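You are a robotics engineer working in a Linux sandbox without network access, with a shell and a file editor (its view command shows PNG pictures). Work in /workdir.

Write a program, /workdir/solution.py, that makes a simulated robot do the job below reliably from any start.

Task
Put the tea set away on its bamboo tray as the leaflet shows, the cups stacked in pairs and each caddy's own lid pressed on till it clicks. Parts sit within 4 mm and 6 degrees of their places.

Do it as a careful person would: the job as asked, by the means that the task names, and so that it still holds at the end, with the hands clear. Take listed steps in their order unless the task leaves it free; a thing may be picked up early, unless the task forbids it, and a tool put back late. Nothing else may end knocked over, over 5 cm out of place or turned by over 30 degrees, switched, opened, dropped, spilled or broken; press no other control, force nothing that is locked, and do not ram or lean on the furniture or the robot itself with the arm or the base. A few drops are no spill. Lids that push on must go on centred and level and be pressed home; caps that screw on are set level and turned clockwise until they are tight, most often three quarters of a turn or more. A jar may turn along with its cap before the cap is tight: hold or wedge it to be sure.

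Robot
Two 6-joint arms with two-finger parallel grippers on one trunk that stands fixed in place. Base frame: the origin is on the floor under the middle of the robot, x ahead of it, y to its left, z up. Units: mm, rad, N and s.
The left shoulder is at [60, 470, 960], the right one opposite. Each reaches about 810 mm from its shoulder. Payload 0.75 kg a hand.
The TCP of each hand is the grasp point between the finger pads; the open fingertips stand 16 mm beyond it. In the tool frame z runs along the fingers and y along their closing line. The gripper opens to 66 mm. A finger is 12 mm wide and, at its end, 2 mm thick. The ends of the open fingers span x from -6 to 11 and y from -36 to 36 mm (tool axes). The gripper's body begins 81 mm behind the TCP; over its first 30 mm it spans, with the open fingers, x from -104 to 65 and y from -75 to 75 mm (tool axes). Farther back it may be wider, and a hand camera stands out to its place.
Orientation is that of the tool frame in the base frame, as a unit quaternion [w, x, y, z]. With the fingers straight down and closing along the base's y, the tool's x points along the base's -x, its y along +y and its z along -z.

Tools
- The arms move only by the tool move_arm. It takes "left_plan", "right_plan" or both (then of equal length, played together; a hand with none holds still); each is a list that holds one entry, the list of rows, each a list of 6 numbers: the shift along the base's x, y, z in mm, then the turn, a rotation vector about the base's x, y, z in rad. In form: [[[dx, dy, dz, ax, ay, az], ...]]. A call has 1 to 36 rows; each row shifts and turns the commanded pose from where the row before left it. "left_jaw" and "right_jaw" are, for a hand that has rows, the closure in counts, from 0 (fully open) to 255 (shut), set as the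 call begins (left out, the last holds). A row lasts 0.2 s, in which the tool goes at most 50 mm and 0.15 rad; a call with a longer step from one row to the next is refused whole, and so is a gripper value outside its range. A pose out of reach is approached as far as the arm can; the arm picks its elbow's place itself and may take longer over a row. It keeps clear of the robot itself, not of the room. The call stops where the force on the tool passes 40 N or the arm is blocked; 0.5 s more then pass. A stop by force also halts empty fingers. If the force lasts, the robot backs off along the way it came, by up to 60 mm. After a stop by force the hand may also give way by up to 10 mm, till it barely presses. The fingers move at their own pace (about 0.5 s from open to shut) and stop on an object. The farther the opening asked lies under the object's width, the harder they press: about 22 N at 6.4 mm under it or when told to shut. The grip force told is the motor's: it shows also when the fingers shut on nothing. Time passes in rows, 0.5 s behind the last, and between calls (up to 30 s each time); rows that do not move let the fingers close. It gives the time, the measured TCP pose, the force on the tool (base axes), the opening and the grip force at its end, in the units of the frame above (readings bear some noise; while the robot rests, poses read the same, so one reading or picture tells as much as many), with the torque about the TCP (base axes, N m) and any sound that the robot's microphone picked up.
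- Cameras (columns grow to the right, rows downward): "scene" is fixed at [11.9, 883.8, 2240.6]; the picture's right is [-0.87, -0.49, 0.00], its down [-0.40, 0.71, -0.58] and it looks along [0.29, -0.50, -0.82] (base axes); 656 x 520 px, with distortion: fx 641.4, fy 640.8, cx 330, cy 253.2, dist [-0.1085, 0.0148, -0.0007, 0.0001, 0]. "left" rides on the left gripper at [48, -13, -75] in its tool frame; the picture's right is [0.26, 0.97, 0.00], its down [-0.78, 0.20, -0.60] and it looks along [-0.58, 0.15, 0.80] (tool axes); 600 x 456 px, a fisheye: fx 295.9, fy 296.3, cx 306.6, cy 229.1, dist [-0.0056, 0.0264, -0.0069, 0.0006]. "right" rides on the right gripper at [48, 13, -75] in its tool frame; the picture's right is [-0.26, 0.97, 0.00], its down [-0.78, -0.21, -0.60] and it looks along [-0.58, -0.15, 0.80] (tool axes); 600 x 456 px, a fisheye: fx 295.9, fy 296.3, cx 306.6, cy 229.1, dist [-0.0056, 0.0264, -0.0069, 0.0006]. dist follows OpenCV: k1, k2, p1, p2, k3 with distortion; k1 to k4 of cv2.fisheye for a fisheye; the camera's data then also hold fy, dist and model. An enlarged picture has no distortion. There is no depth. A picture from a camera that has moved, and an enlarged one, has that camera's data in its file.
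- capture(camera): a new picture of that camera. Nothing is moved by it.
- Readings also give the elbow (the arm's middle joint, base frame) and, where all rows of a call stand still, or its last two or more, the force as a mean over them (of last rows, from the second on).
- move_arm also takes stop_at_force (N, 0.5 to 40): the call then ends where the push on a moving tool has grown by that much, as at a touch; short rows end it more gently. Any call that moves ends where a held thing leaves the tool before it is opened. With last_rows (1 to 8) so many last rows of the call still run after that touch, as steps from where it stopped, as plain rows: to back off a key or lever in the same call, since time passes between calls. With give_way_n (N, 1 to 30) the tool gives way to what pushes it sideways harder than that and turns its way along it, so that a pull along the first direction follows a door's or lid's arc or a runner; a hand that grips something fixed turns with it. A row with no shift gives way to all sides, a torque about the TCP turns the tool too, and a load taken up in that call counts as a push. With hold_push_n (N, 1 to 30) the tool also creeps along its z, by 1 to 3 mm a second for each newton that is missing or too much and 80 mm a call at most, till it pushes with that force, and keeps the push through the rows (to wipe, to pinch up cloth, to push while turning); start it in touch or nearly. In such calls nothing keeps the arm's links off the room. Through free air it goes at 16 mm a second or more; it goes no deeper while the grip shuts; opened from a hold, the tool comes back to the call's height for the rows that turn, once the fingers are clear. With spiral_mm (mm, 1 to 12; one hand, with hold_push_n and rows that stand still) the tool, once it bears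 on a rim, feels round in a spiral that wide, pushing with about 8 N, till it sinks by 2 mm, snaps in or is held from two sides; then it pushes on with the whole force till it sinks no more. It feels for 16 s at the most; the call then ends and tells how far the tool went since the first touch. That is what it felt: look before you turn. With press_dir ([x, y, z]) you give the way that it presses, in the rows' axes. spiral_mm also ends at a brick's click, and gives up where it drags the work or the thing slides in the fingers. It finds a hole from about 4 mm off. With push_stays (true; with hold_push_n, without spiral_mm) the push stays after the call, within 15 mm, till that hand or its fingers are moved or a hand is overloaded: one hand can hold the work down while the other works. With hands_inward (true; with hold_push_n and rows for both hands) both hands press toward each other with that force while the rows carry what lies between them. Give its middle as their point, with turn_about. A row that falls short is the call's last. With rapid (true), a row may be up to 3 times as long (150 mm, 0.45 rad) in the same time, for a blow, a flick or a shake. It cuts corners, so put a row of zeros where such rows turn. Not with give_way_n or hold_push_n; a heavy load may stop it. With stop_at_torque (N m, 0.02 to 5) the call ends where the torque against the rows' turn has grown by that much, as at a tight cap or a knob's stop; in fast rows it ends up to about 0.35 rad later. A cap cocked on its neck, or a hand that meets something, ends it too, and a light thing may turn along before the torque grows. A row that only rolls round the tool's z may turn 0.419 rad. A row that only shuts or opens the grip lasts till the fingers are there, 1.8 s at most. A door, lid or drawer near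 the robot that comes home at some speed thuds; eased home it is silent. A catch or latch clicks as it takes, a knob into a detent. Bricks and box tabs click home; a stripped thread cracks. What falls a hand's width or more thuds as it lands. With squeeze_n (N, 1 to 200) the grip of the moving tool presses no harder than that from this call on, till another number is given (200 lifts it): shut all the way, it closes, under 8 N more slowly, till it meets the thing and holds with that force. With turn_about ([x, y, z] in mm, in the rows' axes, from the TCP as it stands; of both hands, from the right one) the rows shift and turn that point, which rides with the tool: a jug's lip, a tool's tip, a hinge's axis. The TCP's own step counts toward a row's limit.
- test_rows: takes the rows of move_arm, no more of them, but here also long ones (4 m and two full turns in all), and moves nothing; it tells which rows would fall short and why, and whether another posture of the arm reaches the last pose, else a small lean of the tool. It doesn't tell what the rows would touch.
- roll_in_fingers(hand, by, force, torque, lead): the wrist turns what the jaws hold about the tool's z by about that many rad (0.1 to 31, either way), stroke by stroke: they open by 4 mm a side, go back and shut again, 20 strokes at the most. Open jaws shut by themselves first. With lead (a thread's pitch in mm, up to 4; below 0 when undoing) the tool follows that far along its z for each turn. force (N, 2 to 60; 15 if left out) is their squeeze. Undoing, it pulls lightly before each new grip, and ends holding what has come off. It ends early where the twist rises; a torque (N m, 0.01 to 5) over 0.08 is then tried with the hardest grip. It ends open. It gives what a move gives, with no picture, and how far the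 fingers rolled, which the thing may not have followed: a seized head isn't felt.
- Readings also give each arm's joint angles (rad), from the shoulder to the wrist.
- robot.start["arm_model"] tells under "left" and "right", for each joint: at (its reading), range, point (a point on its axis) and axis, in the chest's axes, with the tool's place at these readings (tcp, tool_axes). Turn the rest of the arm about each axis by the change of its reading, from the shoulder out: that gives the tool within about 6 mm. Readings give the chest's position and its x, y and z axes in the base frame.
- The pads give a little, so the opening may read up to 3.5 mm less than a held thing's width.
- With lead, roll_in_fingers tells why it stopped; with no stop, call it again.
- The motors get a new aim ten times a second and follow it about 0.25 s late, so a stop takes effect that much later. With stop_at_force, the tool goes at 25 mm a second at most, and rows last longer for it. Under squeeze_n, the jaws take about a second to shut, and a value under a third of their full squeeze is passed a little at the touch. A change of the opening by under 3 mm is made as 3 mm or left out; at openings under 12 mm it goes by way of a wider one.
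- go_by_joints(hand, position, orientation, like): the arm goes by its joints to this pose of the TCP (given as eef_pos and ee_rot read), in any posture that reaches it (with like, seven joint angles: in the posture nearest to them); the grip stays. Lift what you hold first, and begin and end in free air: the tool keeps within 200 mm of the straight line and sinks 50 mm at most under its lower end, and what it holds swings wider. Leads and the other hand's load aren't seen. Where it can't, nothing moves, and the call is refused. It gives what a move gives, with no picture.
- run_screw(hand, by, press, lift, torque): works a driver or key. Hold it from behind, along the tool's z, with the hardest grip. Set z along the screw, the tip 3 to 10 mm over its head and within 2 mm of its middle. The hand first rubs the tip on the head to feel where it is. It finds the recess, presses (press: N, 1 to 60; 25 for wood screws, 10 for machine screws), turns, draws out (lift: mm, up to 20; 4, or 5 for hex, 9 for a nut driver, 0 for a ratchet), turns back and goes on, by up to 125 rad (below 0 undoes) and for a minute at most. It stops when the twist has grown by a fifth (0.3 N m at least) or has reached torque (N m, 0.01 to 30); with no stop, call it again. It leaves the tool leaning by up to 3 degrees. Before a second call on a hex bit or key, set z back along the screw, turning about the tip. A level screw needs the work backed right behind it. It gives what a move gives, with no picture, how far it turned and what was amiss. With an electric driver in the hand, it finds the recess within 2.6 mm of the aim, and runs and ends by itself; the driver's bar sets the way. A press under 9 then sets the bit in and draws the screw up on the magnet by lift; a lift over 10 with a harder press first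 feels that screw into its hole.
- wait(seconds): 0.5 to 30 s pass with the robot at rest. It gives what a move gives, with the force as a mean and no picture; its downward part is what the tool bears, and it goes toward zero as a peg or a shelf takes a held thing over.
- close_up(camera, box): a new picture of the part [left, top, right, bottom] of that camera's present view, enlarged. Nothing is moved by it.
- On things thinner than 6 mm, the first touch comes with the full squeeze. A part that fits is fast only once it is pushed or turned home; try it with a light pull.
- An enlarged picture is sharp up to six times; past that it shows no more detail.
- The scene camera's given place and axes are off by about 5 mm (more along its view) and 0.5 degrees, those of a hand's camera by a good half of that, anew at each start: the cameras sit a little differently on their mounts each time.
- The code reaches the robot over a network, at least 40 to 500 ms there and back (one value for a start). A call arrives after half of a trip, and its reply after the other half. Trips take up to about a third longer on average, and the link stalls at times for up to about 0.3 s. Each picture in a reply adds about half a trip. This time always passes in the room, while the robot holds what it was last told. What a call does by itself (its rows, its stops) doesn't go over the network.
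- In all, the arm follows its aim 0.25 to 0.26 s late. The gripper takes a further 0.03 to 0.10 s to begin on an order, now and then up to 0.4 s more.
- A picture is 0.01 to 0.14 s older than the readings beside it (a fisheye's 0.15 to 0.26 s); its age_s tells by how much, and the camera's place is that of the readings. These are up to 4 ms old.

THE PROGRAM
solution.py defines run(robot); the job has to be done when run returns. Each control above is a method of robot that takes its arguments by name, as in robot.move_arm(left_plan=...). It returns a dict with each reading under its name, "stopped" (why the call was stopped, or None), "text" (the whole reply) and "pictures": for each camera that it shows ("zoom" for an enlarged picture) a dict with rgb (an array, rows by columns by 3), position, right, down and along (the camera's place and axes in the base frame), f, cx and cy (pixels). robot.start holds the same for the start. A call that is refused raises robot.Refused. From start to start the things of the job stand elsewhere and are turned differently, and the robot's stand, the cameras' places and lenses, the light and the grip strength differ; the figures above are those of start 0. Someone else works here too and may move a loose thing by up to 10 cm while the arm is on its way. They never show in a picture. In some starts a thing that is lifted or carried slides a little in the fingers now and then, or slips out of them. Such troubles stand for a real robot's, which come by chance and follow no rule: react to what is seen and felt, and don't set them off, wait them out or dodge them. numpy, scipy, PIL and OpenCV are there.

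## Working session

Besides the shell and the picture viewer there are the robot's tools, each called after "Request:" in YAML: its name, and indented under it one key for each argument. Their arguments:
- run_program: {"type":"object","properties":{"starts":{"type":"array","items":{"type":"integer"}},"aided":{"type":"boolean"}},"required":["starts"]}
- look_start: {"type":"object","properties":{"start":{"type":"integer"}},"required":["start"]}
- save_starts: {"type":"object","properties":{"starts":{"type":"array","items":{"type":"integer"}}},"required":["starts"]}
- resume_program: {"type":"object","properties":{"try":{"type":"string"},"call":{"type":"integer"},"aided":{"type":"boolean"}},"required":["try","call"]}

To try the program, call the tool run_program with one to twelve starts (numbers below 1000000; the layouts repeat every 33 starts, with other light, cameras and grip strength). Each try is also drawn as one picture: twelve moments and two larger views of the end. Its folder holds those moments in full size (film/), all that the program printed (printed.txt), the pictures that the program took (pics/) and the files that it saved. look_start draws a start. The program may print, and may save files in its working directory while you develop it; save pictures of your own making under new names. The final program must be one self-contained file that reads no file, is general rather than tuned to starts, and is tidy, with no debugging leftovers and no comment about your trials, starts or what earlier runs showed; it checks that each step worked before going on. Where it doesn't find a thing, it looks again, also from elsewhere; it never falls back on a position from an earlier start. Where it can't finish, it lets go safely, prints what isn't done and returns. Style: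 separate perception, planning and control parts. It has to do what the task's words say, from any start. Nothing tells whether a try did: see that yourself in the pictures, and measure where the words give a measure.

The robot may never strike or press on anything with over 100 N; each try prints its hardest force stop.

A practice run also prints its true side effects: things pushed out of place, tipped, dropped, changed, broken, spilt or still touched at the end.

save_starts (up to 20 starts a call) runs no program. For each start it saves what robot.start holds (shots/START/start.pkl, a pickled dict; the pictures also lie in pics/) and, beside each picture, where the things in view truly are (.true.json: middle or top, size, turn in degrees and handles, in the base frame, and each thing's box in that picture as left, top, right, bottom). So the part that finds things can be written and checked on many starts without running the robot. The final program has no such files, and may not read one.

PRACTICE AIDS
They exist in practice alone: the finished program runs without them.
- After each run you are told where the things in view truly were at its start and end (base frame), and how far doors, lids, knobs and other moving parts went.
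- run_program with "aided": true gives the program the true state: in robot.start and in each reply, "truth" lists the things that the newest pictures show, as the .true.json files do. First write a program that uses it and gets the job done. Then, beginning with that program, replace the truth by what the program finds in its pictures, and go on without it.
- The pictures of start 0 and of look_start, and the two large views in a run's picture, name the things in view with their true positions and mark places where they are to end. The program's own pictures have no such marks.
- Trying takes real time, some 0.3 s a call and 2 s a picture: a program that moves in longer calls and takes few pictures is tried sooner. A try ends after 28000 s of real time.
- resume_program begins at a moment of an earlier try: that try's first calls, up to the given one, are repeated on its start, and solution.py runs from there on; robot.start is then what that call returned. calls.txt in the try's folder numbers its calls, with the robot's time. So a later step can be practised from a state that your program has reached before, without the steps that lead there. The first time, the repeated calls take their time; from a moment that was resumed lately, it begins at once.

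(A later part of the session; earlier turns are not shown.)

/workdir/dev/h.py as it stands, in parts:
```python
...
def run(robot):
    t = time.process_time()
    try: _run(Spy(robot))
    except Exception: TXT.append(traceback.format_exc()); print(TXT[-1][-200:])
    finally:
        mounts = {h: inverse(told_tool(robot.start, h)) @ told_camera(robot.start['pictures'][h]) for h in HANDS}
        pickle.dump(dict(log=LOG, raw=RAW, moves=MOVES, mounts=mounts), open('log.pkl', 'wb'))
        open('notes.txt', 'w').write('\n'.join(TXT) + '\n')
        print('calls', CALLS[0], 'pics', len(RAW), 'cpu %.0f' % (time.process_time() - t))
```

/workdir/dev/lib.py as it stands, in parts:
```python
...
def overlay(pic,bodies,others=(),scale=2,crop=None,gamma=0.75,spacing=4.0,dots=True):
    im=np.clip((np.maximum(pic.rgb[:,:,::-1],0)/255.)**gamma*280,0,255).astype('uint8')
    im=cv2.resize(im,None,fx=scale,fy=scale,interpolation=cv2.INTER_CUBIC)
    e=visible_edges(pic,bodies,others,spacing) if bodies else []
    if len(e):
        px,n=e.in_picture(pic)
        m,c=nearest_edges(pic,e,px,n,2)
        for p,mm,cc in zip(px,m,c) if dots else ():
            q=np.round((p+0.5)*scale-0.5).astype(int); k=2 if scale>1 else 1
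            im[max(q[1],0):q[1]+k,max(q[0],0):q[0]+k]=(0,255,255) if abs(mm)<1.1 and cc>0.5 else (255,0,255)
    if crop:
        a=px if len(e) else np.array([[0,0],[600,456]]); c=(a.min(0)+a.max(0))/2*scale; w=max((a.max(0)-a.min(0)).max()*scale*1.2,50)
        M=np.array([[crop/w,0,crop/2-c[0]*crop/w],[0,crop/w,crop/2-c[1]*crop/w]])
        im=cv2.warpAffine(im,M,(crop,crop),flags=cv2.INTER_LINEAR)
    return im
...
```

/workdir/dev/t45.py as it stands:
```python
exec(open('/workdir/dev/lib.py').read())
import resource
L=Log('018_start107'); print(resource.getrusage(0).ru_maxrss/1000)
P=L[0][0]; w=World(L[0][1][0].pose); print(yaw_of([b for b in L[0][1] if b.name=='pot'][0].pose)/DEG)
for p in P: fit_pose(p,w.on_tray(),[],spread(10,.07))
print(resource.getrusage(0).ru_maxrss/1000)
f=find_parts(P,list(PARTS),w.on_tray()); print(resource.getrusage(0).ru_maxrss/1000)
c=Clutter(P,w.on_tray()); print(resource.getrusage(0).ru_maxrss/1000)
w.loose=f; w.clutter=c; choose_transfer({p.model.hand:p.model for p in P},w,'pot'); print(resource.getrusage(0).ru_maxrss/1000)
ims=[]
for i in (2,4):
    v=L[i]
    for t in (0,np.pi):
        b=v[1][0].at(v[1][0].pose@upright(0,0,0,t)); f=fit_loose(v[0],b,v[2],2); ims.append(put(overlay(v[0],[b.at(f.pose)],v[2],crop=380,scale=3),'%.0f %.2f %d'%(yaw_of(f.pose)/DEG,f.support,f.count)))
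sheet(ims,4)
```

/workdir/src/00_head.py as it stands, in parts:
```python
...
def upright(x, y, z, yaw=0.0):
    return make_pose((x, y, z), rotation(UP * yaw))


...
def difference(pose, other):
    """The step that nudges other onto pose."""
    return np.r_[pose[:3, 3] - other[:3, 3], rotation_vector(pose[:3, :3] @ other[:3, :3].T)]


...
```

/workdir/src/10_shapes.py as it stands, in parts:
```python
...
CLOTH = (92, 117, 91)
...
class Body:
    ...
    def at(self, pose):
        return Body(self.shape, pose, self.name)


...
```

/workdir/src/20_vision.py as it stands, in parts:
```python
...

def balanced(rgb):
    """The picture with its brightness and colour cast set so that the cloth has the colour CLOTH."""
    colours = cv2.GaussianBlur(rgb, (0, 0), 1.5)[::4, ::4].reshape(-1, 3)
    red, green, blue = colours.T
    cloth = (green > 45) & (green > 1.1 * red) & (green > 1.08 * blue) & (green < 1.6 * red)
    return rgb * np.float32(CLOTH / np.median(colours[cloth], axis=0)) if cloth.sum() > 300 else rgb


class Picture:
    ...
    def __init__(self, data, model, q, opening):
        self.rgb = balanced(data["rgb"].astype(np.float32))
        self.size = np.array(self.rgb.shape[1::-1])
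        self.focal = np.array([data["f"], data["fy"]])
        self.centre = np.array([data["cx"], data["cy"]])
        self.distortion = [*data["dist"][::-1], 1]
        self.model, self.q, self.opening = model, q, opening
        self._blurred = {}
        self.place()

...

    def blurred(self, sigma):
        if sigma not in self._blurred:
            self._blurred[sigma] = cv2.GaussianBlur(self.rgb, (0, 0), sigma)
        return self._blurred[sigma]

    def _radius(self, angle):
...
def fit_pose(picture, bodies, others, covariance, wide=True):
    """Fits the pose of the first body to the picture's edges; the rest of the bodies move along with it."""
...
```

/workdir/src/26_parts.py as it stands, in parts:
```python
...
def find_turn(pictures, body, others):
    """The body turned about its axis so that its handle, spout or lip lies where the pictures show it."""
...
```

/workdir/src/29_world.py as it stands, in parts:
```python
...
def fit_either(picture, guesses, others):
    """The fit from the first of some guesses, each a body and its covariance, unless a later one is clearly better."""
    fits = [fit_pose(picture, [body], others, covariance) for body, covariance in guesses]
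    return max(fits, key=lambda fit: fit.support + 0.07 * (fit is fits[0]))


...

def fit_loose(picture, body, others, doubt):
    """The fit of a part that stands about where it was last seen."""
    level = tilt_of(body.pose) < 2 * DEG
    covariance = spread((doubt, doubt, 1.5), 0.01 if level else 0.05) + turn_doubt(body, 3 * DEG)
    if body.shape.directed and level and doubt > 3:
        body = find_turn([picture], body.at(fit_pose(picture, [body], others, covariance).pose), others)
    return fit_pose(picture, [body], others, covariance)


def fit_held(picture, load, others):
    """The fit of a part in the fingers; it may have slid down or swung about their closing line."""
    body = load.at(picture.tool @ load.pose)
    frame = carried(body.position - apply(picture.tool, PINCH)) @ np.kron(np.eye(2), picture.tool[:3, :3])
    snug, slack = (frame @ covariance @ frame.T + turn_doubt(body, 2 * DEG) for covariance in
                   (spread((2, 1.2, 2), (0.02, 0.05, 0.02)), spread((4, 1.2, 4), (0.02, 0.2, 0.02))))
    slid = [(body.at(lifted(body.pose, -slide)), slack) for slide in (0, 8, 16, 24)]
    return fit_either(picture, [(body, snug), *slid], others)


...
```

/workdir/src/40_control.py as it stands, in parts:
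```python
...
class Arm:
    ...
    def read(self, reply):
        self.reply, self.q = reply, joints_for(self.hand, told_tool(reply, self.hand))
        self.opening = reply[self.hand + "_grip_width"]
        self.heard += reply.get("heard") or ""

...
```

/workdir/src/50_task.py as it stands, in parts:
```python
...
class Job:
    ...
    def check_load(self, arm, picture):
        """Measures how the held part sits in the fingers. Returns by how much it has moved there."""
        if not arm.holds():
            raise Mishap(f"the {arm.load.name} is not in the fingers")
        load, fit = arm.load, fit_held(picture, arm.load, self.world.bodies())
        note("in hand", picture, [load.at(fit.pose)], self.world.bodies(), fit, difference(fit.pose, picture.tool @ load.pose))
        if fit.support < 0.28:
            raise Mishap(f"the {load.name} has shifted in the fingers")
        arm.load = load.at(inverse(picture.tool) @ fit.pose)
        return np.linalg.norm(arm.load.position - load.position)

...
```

View /workdir/view/a.png

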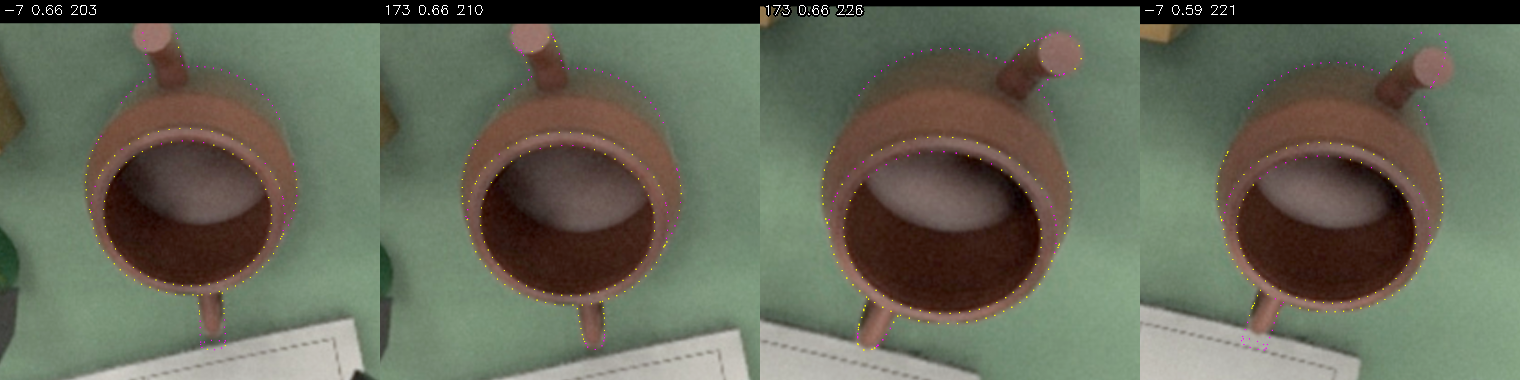

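```bash
cd /workdir && python - <<'E'
s=open('src/20_vision.py').read()
s=s.replace('''def balanced(rgb):
    """The picture with its brightness and colour cast set so that the cloth has the colour CLOTH."""
    colours = cv2.GaussianBlur(rgb, (0, 0), 1.5)[::4, ::4].reshape(-1, 3)''','''def balance(rgb):
    """The gains that set a picture's brightness and colour cast so that the cloth has the colour CLOTH."""
    colours = cv2.GaussianBlur(np.float32(rgb), (0, 0), 1.5)[::4, ::4].reshape(-1, 3)''')
s=s.replace('''    return rgb * np.float32(CLOTH / np.median(colours[cloth], axis=0)) if cloth.sum() > 300 else rgb
''','''    return np.float32(CLOTH / np.median(colours[cloth], axis=0) if cloth.sum() > 300 else 1)
''')
s=s.replace('''        self.rgb = balanced(data["rgb"].astype(np.float32))
''','''        self.rgb, self.gains = data["rgb"], balance(data["rgb"])
''')
s=s.replace('''        self._blurred = {}
''','')
s=s.replace('''    def blurred(self, sigma):
        if sigma not in self._blurred:
            self._blurred[sigma] = cv2.GaussianBlur(self.rgb, (0, 0), sigma)
        return self._blurred[sigma]
''','''    @functools.lru_cache(maxsize=8)
    def blurred(self, sigma):
        return cv2.GaussianBlur(self.rgb * self.gains, (0, 0), sigma)
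''')
open('src/20_vision.py','w').write(s)
s=open('dev/lib.py').read()
s=s.replace("np.maximum(pic.rgb[:,:,::-1],0)","(pic.rgb*pic.gains)[:,:,::-1]")
open('dev/lib.py','w').write(s)
s=open('src/29_world.py').read()
s=s.replace('''    if body.shape.directed and level and doubt > 3:
        body = find_turn([picture], body.at(fit_pose(picture, [body], others, covariance).pose), others)
    return fit_pose(picture, [body], others, covariance)
''','''    guesses = [body]
    if body.shape.directed and level and doubt > 3:
        turned = find_turn([picture], body.at(fit_pose(picture, [body], others, covariance).pose), others)
        guesses = sorted([turned, about_face(turned)], key=lambda guess: abs(difference(guess.pose, body.pose)[5]))
    return fit_either(picture, [(guess, covariance) for guess in guesses], others)
''')
s=s.replace('''def fit_loose(''','''def about_face(body):
    return body.at(body.pose @ upright(0, 0, 0, np.pi))


def fit_loose(''')
s=s.replace('''    return fit_either(picture, [(body, snug), *slid], others)''','''    return fit_either(picture, [(body, snug), *slid, *[(about_face(body), snug)] * body.shape.directed], others)''')
open('src/29_world.py','w').write(s)
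s=open('src/50_task.py').read()
s=s.replace("return np.linalg.norm(arm.load.position - load.position)","return np.linalg.norm(difference(arm.load.pose, load.pose) * [1, 1, 1, 20, 20, 20])")
open('src/50_task.py','w').write(s)
s=open('dev/h.py').read()
s=s.replace("'cpu %.0f' % (time.process_time() - t))","'cpu %.0f' % (time.process_time() - t), 'MB', __import__('resource').getrusage(0).ru_maxrss // 1000)")
open('dev/h.py','w').write(s)
E
python dev/t45.py; cat > dev/sum.py <<'E'
import sys,glob,pickle,collections,numpy as np
np.set_printoptions(precision=2,suppress=True,linewidth=170)
exec(open('/workdir/dev/lib.py').read())
acc=collections.defaultdict(list)
for d in sorted(sum([glob.glob('/workdir/runs/%s_start*/log.pkl'%r) for r in sys.argv[1:]],[])):
    log=pickle.load(open(d,'rb'))['log']; s=d.split('/')[-2]; ev=[]; name=''; ent=0
    for i,(t,c,v) in enumerate(log):
        if t=='plan': name=v[0]; ent=0
        if t in('locate','in hand','seated','tray'):
            acc[t,v[1][0][3]].append(v[3]['support'])
            if v[3]['support']<0.4 and t!='tray': ev.append('%d:%s %s sup%.2f'%(i,t,name,v[3]['support']))
        if t=='in hand' and np.linalg.norm(v[4]*[1,1,1,30,30,30])>3.5: ev.append('%d:slide %s %s'%(i,name,(v[4]*[1,1,1,57,57,57]).round().astype(int)))
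        if t=='locate' and v[5]>150: ev.append('%d:strange %d'%(i,v[5]))
        if t=='spot' and v[3]>150: ev.append('%d:spot %d'%(i,v[3]))
        if t=='entered':
            ent+=1; acc['enter',''].append(v[1][2]<-2.5)
            if ent==3: ev.append('%d:3rd entry %s'%(i,name))
        if t=='borne' and v[1]==6: ev.append('%d:borne6 %s %.1f'%(i,name,v[2][2]))
        if t=='seated' and (v[5]>3 or v[4][2]>2.5 or np.hypot(*v[4][:2])>2.7): ev.append('%d:seat %s %s tilt %.0f'%(i,name,v[4][:3].round(1),v[5]))
        if t=='review':
            acc['review',v[1]].append(v[2])
            if v[1] and v[2]<0.42 or not v[1] and v[2]>0.25: ev.append('%d:review %s %s %.2f'%(i,v[0],v[1],v[2]))
        if t=='press' and (i+1==len(log) or log[i+1][0]!='press'): acc['press',''].append(v[1])
        if t in('mishap','aside'): ev.append('%d:%s %s'%(i,t.upper(),v[0][:50]))
        if t=='stock' and v[2]: ev.append('%d:MISSING %s'%(i,v[2]))
    print(s,'; '.join(ev))
for k in (('enter',''),('press',''),('review',True),('review',False)):
    if acc[k]: print(k,len(acc[k]),'mean %.2f'%np.mean(acc[k]),np.percentile(np.array(acc[k],float),[0,10,50,90,100]))
E
python dev/sum.py 018
```

```text
86.72
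173.03579001639474
160.196
180.496
277.984
277.984
018_start100 146:slide green caddy [-2 -4  0 -4  2  0]; 157:3rd entry green caddy; 170:slide red caddy [-3 -4  0 -4  3  0]; 178:slide red caddy [ 2  3  1  3 -2  0]; 181:3rd entry red caddy
018_start101 28:in hand pitcher sup0.38; 111:3rd entry inner cup
018_start102 18:locate pitcher sup0.04; 18:strange 2367; 19:MISHAP the pitcher is not where it was; 152:slide outer top cup [-1  0 -9  0  2  0]; 153:ASIDE outer top cup
018_start103 107:3rd entry inner cup
018_start105 71:slide pot lid [-1 -1  0 -4  5  0]; 129:3rd entry inner cup; 265:seat red lid [ 0.  -0.7  2.9] tilt 3
018_start107 
018_start108 44:borne6 pitcher 2.6; 51:slide pitcher [ 1  3 -2  1  0  0]; 64:locate infuser sup0.04; 65:MISHAP the infuser is not where it was; 209:slide red caddy [-3 -4  0 -4  3  0]; 220:3rd entry red caddy
018_start110 25:slide pitcher [ 3 -3 -1 -1 -1 -1]; 33:slide pitcher [ 2 -4 -2 -1  0 -1]
018_start111 29:locate pitcher sup0.05; 30:MISHAP the pitcher is not where it was; 56:slide pitcher [0 4 0 1 1 1]; 123:3rd entry outer cup; 162:MISHAP stopped in row 4 (right hand): the held thing left; 179:slide outer top cup [ 0  1 -4  2 -1  0]; 218:slide red caddy [-3 -1  0 -1  3  0]; 238:slide green caddy [-3 -3  0 -4  3  0]; 245:borne6 green caddy 11.5; 246:in hand green caddy sup0.40; 253:borne6 green caddy 0.4
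('enter', '') 125 mean 0.78 [0. 0. 1. 1. 1.]
('press', '') 32 mean 12.75 [ 6. 10. 14. 18. 18.]
('review', True) 56 mean 0.69 [0.51 0.57 0.72 0.79 0.83]
('review', False) 21 mean 0.03 [-0.11 -0.06  0.03  0.12  0.12]
```

```bash
cd /workdir && ls src dev && wc -l src/*.py && cat mk.sh
```

```text
dev:
cal007.pkl
gripview.py
h.py
lib.py
meas.py
old_vision.py
shape.py
sheet.py
sum.py
t1.py
t10.py
t11.py
t12.py
t13.py
t14.py
t15.py
t16.py
t17.py
t18.py
t19.py
t2.py
t20.py
t21.py
t22.py
t23.py
t24.py
t25.py
t26.py
t27.py
t28.py
t29.py
t3.py
t30.py
t31.py
t32.py
t33.py
t34.py
t35.py
t36.py
t37.py
t38.py
t39.py
t4.py
t40.py
t41.py
t42.py
t43.py
t44.py
t45.py
t5.py
t6.py
t7.py
t8.py
t9.py
tr.py
traymeas.py
x1.py
x2.py
x3.py
x4.py
x5.py
x6.py
x7.py
x8.py

src:
00_head.py
10_shapes.py
15_kin.py
20_vision.py
25_find.py
26_parts.py
27_clutter.py
28_obstacles.py
29_world.py
30_plan.py
32_grasp.py
34_route.py
40_control.py
50_task.py
   107 src/00_head.py
   261 src/10_shapes.py
   111 src/15_kin.py
   265 src/20_vision.py
    99 src/25_find.py
   120 src/26_parts.py
    58 src/27_clutter.py
    22 src/28_obstacles.py
   126 src/29_world.py
    65 src/30_plan.py
   195 src/32_grasp.py
    35 src/34_route.py
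   151 src/40_control.py
   434 src/50_task.py
  2049 total
#!/bin/sh
cd /workdir; python - "$@" <<'PY'
import glob,sys
parts=[open(f).read().strip('\n') for f in sorted(glob.glob('src/*.py'))]+[open('dev/%s.py'%a).read().strip('\n') for a in sys.argv[1:]]
open('solution.py','w').write('\n\n\n'.join(parts)+'\n')
PY
python -c "import ast;ast.parse(open('solution.py').read())"
```

```bash
cd /workdir && cat src/00_head.py src/10_shapes.py
```

```text
"""Puts the tea set away on its bamboo tray in the order of the leaflet.

Units are mm, rad, N and s. A pose is a 4 x 4 matrix. The file has four parts:
shapes, perception, planning and control.
"""
import copy
import functools
import itertools
from dataclasses import dataclass, field

import cv2
import numpy as np
from scipy import ndimage
from scipy.spatial import ConvexHull
from scipy.spatial.transform import Rotation

TABLE_Z = 740.0
DEG = np.pi / 180
UP = np.array([0.0, 0.0, 1.0])


# ---------------------------------------------------------------- geometry

def unit(v):
    v = np.asarray(v, float)
    return v / np.maximum(np.linalg.norm(v, axis=-1, keepdims=True), 1e-12)


def wrap(angle):
    return (angle + np.pi) % (2 * np.pi) - np.pi


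def rotation(vector):
    return Rotation.from_rotvec(vector).as_matrix()


def rotation_vector(matrix):
    return Rotation.from_matrix(matrix).as_rotvec()


def make_pose(position=(0, 0, 0), axes=None):
    pose = np.tile(np.eye(4), (*np.shape(position)[:-1], 1, 1))
    pose[..., :3, 3] = position
    if axes is not None:
        pose[..., :3, :3] = axes
    return pose


def upright(x, y, z, yaw=0.0):
    return make_pose((x, y, z), rotation(UP * yaw))


def inverse(pose):
    return make_pose(-pose[:3, :3].T @ pose[:3, 3], pose[:3, :3].T)


def apply(pose, points):
    """The points moved by a pose, or by each of an array of poses."""
    shift = pose[:3, 3] if pose.ndim == 2 else pose[..., None, :3, 3]
    return np.asarray(points, float) @ np.swapaxes(pose[..., :3, :3], -1, -2) + shift


def nudged(pose, step):
    """The pose shifted by step[:3] and turned about its own origin by step[3:]."""
    return make_pose(pose[:3, 3] + step[:3], rotation(step[3:]) @ pose[:3, :3])


def lifted(pose, height):
    return make_pose(UP * height) @ pose


def difference(pose, other):
    """The step that nudges other onto pose."""
    return np.r_[pose[:3, 3] - other[:3, 3], rotation_vector(pose[:3, :3] @ other[:3, :3].T)]


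def carried(lever):
    """The matrix that turns a pose step into the step of a pose carried along at this lever."""
    matrix = np.eye(6)
    matrix[:3, 3:] = np.cross(np.eye(3), lever).T
    return matrix


def turn_between(a, b):
    """The smallest rotation that takes direction a to direction b."""
    axis = np.cross(a, b)
    return rotation(unit(axis) * np.arctan2(np.linalg.norm(axis), np.dot(a, b)))


def yaw_of(pose):
    return np.arctan2(pose[1, 0] - pose[0, 1], pose[0, 0] + pose[1, 1])


def tilt_of(pose):
    return np.arccos(np.clip(pose[2, 2], -1, 1))


def levelled(pose, z=TABLE_Z):
    """The pose set upright at this height."""
    return upright(*pose[:2, 3], z, yaw_of(pose))


def spread(shift, turn):
    """A covariance of pose steps from the standard deviations of shift and turn."""
    return np.diag(np.r_[np.broadcast_to(shift, 3), np.broadcast_to(turn, 3)] ** 2)


# ------------------------------------------------------------------ shapes
# A solid can trace rays and list the curves that may show as edges. Colours
# are as seen beside cloth of the colour CLOTH; SHINY has no colour of its own.

CLOTH = (92, 117, 91)
SHINY = (np.nan,) * 3


def sampled_lines(starts, ends, step):
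    points, tangents = [np.zeros((0, 3))], [np.zeros((0, 3))]
    for a, b in zip(starts, ends):
        count = max(1, round(np.linalg.norm(b - a) / step))
        points.append(a + (b - a) * ((np.arange(count) + 0.5) / count)[:, None])
        tangents.append(np.tile(unit(b - a), (count, 1)))
    return np.vstack(points), np.vstack(tangents)


class Turned:
    """A solid of revolution from rows of radius, height and the colour of the face that follows."""

    def __init__(self, rows):
        self.profile = np.array([row[:2] for row in rows], float)
        self.colours = np.array([row[2] for row in rows[:-1]], float)

    def trace(self, eye, rays):
        (r0, z0), (dr, dz) = self.profile[:-1].T, np.diff(self.profile, axis=0).T
        k0, k1 = dz * r0 + (eye[2] - z0) * dr, rays[:, 2:] * dr
        a = dz ** 2 * (rays[:, :1] ** 2 + rays[:, 1:2] ** 2) - k1 ** 2
        b = dz ** 2 * (rays[:, :2] @ eye[:2])[:, None] - k0 * k1
        c = dz ** 2 * (eye[:2] @ eye[:2]) - k0 ** 2
        with np.errstate(invalid="ignore", divide="ignore"):
            root = np.where(dz == 0, 0.0, np.sqrt(b * b - a * c))
            depth = np.stack([(-b - root) / a, (-b + root) / a])
            r = np.hypot(eye[0] + depth * rays[:, :1], eye[1] + depth * rays[:, 1:2])
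            z = eye[2] + depth * rays[:, 2:]
            along = ((r - r0) * dr + (z - z0) * dz) / (dr ** 2 + dz ** 2)
            off = np.abs((r - r0) * dz - (z - z0) * dr)
            depth = np.where((depth > 0) & (along >= 0) & (along <= 1) & (off < 0.05), depth, np.inf).min(0)
        face = depth.argmin(1)
        return depth.min(1), face, self.colours[face]

    def curves(self, eye, step):
        points, tangents = [], []
        for r, z in self.profile[self.profile[:, 0] > 0]:
            angle = np.linspace(0, 2 * np.pi, max(6, round(2 * np.pi * r / step)), endpoint=False)
            points.append(np.c_[r * np.cos(angle), r * np.sin(angle), np.full_like(angle, z)])
            tangents.append(np.c_[-np.sin(angle), np.cos(angle), np.zeros_like(angle)])
        starts, ends = [], []
        for (r0, z0), (r1, z1) in zip(self.profile[:-1], self.profile[1:]):
            if z1 > z0:
                cosine = (r0 - (r1 - r0) * (z0 - eye[2]) / (z1 - z0)) / max(np.hypot(*eye[:2]), 1e-6)
                for side in (1, -1) if abs(cosine) < 1 else ():
                    angle = np.arctan2(eye[1], eye[0]) + side * np.arccos(cosine)
                    starts.append(np.array([r0 * np.cos(angle), r0 * np.sin(angle), z0]))
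                    ends.append(np.array([r1 * np.cos(angle), r1 * np.sin(angle), z1]))
        line_points, line_tangents = sampled_lines(starts, ends, step)
        return np.vstack(points + [line_points]), np.vstack(tangents + [line_tangents])


class Block:
    """The convex hull of some corners; faces that look up have the first colour."""

    def __init__(self, corners, top, side):
        corners = np.array(corners, float)
        hull = ConvexHull(corners)
        self.planes, face = np.unique(hull.equations.round(4), axis=0, return_inverse=True)
        self.colours = np.where(self.planes[:, 2:3] > 0.9, top, side).astype(float)
        creases = {tuple(sorted(np.delete(hull.simplices[i], k))) for i in range(len(face)) for k in range(3)
                   if face[i] != face[hull.neighbors[i, k]]}
        self.creases = corners[np.array(sorted(creases))]

    def trace(self, eye, rays):
        slope = rays @ self.planes[:, :3].T
        depth = -(self.planes[:, :3] @ eye + self.planes[:, 3]) / np.where(slope == 0, 1e-12, slope)
        entry = np.where(slope < 0, depth, -np.inf)
        first, face = entry.max(1), entry.argmax(1)
        hit = (first > 0) & (first < np.where(slope >= 0, depth, np.inf).min(1))
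        return np.where(hit, first, np.inf), face, self.colours[face]

    def curves(self, eye, step):
        return sampled_lines(self.creases[:, 0], self.creases[:, 1], step)


class Board(Block):
    """A block with round recesses in its top, each given as (x, y, Turned)."""

    def __init__(self, corners, top, side, recesses):
        super().__init__(corners, top, side)
        self.recesses = [(np.array([x, y, 0.0]), solid) for x, y, solid in recesses]

    def trace(self, eye, rays):
        depth, face, colour = super().trace(eye, rays)
        on_top = np.isfinite(depth) & (self.planes[face, 2] > 0.9)
        spot = eye + rays * np.where(on_top, depth, 0)[:, None]
        for centre, solid in self.recesses:
            inside = on_top & (np.hypot(*(spot - centre)[:, :2].T) < solid.profile[-1, 0] - 0.01)
            if inside.any():
                depth[inside], inner, colour[inside] = solid.trace(eye - centre, rays[inside])
                face[inside] = inner + len(self.planes)
        return depth, face, colour

    def curves(self, eye, step):
        found = [super().curves(eye, step)]
        for centre, solid in self.recesses:
            points, tangents = solid.curves(eye - centre, step)
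            found.append((points + centre, tangents))
        return np.vstack([f[0] for f in found]), np.vstack([f[1] for f in found])


def box_corners(xs, ys, zs):
    return list(itertools.product(xs, ys, zs))


def tube(path, radius, colour, end):
    """Cylinders along a path of (x, z) points, each with its pose; the face at the path's end has its own colour."""
    path = np.array([(x, 0, z) for x, z in path], float)
    solids = []
    for a, b in zip(path[:-1], path[1:]):
        length, cap = np.linalg.norm(b - a) + 0.5, end if (b == path[-1]).all() else colour
        rows = [(0, -0.5, colour), (radius, -0.5, colour), (radius, length, cap), (0, length, None)]
        solids.append((Turned(rows), make_pose(a, turn_between(UP, unit(b - a)))))
    return solids


@dataclass(eq=False)
class Shape:
    """Solids with their poses; the origin is the middle of the underside."""
    solids: list
    radius: float
    height: float
    rim: tuple = ()         # the height and the radii of the circles by which it is found
    grip: tuple = ()        # how far down the fingers reach on it, its width there and their opening beforehand
    posts: list = None      # upright cylinders that hold all of it, each as x, radius and top
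    reach: float = 0.0      # how far it extends from its axis with whatever stands out
    lip: float = 0.0        # how far the rim is drawn out along x
    directed: bool = False  # whether its turn about the axis shows

    def __post_init__(self):
        self.reach = self.reach or self.radius
        self.posts = [(0, self.radius, self.height)] if self.posts is None else self.posts

    def drawn_out(self, points):
        angle = np.arctan2(points[:, 1], points[:, 0])
        rise = np.clip((points[:, 2] - self.height + 12) / 12, 0, 1)
        bulge = self.lip * rise ** 2 * np.exp(-(angle / LIP_WIDTH) ** 2)
        return points + bulge[:, None] * np.c_[np.cos(angle), np.sin(angle), np.zeros_like(angle)]


def turned_shape(rows, extra=(), **more):
    solid = Turned(rows)
    return Shape([(solid, np.eye(4)), *extra], *solid.profile.max(0), **more)


CLAY, CLAY_TOP, CLAY_INSIDE = (68, 49, 38), (116, 80, 68), (34, 15, 10)
CHINA, CHINA_TOP, CHINA_INSIDE = (104, 112, 102), (188, 193, 182), (105, 107, 99)
BAMBOO, BAMBOO_SIDE, BAMBOO_FLOOR = (179, 142, 83), (72, 55, 26), (140, 105, 58)
LACQUER = {"green": ((26, 55, 32), (45, 96, 63)), "red": ((80, 29, 19), (150, 47, 41))}
LIP_WIDTH = 0.31

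POT = turned_shape(
    [(0, 0, CLAY), (27, 0, CLAY), (29.1, 2.5, CLAY), (29.1, 35, CLAY), (27.1, 41, CLAY), (24.4, 45, CLAY),
     (24.4, 50, CLAY_TOP), (21.2, 50, CLAY_INSIDE), (21.2, 4, CLAY_INSIDE), (0, 4, None)],
    tube([(-26, 41.3), (-42.3, 41.3), (-46.8, 38.7), (-48.7, 32.5), (-46.8, 26.3), (-42.3, 23.7), (-28, 23.7)], 2.9, CLAY, CLAY)
    + tube([(28, 27), (41.8, 36), (46.6, 46)], 3.9, CLAY, CLAY_TOP),
    rim=(50, 21.2, 24.4), grip=(23, 58, 66), reach=53, directed=True,
    posts=[(0, 29, 42), (0, 25, 50), (-34, 5, 45), (-41, 5, 45), (-48, 5, 43), (33, 6, 38), (40, 5, 46), (46, 5, 52)])
PITCHER = turned_shape(
    [(0, 0, CHINA), (24.5, 0, CHINA), (27, 3, CHINA), (27, 48, CHINA), (26, 55, CHINA), (26.7, 62, CHINA_TOP),
     (24.6, 62, CHINA_INSIDE), (24, 4, CHINA_INSIDE), (0, 4, None)], rim=(62, 24.6, 26.7), grip=(36, 54, 66), posts=[(0, 27, 62), (24, 9, 62)], reach=33, lip=5, directed=True)
INFUSER = turned_shape(
    [(0, 0, SHINY), (17, 0, SHINY), (20.2, 4, SHINY), (20.2, 31.3, SHINY), (24, 31.3, SHINY), (24, 39, SHINY),
     (17.4, 39, SHINY), (17.4, 2.5, SHINY), (0, 2.5, None)], rim=(39, 17.4, 24), grip=(31.5, 48, 62))
POT_LID = turned_shape(
    [(0, 0, CLAY), (16.2, 0, CLAY), (16.2, 7, CLAY), (24, 7, CLAY), (24, 9.5, CLAY_TOP), (5, 13, CLAY),
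     (5, 16, CLAY), (8, 17, CLAY), (8, 25, CLAY), (7, 26, CLAY), (0, 26, None)], rim=(9, 24), grip=(14.5, 16, 34), posts=[(0, 24, 11), (0, 8, 26)])
CUP = turned_shape(
    [(0, 0, CHINA_INSIDE), (17.5, 0, CHINA_INSIDE), (18.8, 2, CHINA_INSIDE), (18.8, 8, CHINA_INSIDE), (23, 9, CHINA),
     (23, 24.8, (35, 50, 70)), (23, 27.8, CHINA), (23, 32, CHINA_TOP), (20, 32, CHINA_INSIDE),
     (20, 10, CHINA_INSIDE), (0, 4, None)], rim=(32, 20, 23), grip=(19, 46, 60))
CADDY = {name: turned_shape(
    [(0, 0, side), (21, 0, side), (22, 1, side), (22, 49.7, top), (18.5, 49.7, SHINY), (18.5, 61.8, SHINY),
     (17.4, 61.8, SHINY), (17.4, 2, SHINY), (0, 2, None)], rim=(62, 18), grip=(34, 44, 58)) for name, (side, top) in LACQUER.items()}
CADDY_LID = {name: turned_shape(
    [(0, 13, side), (19.5, 13, side), (19.5, 0, side), (22.1, 0, side), (22.1, 14.7, np.mean([side, top], 0)),
     (21.1, 16.2, top), (0, 16.2, None)], rim=(15, 22), grip=(4, 44.6, 58)) for name, (side, top) in LACQUER.items()}

STRANGER = Shape([], 45, 70)    # stands for something unknown

TRAY_TOP, RECESS_FLOOR = 26.0, 10.0
RECESSES = {"pot": (-55, 38, 30.2), "pitcher": (65, 38, 28.2), "outer cup": (-90.3, -44, 24.2),
            "inner cup": (-27.6, -44, 24.2), "green caddy": (33, -44, 23.2), "red caddy": (93.2, -44, 23.2)}
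FELT = {"green caddy": (40, 100, 66), "red caddy": (130, 40, 42)}


@dataclass
class Seat:
    """Where the leaflet puts a part: in its recess, or on another part."""
    shape: Shape
    base: str = None            # the part that it stands on
    rise: float = RECESS_FLOOR  # the height of its underside over that of the base or the tray
    depth: float = TRAY_TOP - RECESS_FLOOR  # how far it sinks in
    yaw: float = 0.0
    pressed: bool = False


STEPS = [{"pot": Seat(POT), "pitcher": Seat(PITCHER, yaw=np.pi)},
         {"infuser": Seat(INFUSER, "pot", 19.5, 30.5)},
         {"pot lid": Seat(POT_LID, "infuser", 33.5, 6)},
         {f"{place} cup": Seat(CUP, depth=8) for place in ("outer", "inner")},
         {f"{place} top cup": Seat(CUP, f"{place} cup", 24, 8) for place in ("outer", "inner")},
         {f"{name} caddy": Seat(CADDY[name]) for name in LACQUER},
         {f"{name} lid": Seat(CADDY_LID[name], f"{name} caddy", 50, 12, pressed=True) for name in LACQUER}]
SEATS = {name: seat for step in STEPS for name, seat in step.items()}
PARTS = {name: seat.shape for name, seat in SEATS.items()}


def recess(name):
    x, y, r = RECESSES[name]
    return x, y, Turned([(0, RECESS_FLOOR, FELT.get(name, BAMBOO_FLOOR)), (r, RECESS_FLOOR, BAMBOO_SIDE),
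                         (r, TRAY_TOP - 1, BAMBOO), (r + 1, TRAY_TOP, None)])


TRAY_HALF = np.array([127.0, 82.0])
TRAY = Shape([(Board(box_corners((-127, 127), (-82, 82), (0, TRAY_TOP)), BAMBOO, BAMBOO_SIDE,
                     [recess(name) for name in RECESSES]), np.eye(4))], 152, TRAY_TOP, posts=[], directed=True)

# Cross-sections of a finger: z in the tool frame, its span in x, and its span in y beyond half the opening.
FINGER_SECTIONS = [(16, -2.5, 8.5, 0, 1.5), (0, -8, 12.5, 1.3, 7.5), (-16, -13, 17, 3, 15),
                   (-36, -20, 23, 4.5, 24), (-44, -23, 29, 5, 26), (-58, -26, 30, 6, 27), (-77, -18, 22, 8, 27)]
PINCH = np.array([3.0, 0.0, 10.0])      # the point between the fingertips, in the tool frame, that a part's axis meets
FINGERTIP = np.array([8.0, 0.0, 16.0])  # the corner of the shut fingers that touches first
DARK = (35, 35, 35)
FINGER = {side: Shape([(Block([(x, side * y, z) for z, x0, x1, y0, y1 in FINGER_SECTIONS
                               for x in (x0, x1) for y in (y0, y1)], DARK, DARK), np.eye(4))], 100, 0)
          for side in (1, -1)}


@dataclass(eq=False)
class Body:
    shape: Shape
    pose: np.ndarray
    name: str = ""

    @property
    def position(self):
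        return self.pose[:3, 3]

    def at(self, pose):
        return Body(self.shape, pose, self.name)


def top_of(body):
    """The height of the body's highest point, however it is tilted."""
    rising = body.pose[2, 2]
    return body.position[2] + max(rising, 0) * body.shape.height + np.sqrt(max(1 - rising ** 2, 0)) * body.shape.radius


def finger_bodies(tool, opening):
    return [Body(FINGER[side], tool @ make_pose((0, side * opening / 2, 0)), "finger") for side in (1, -1)]
```

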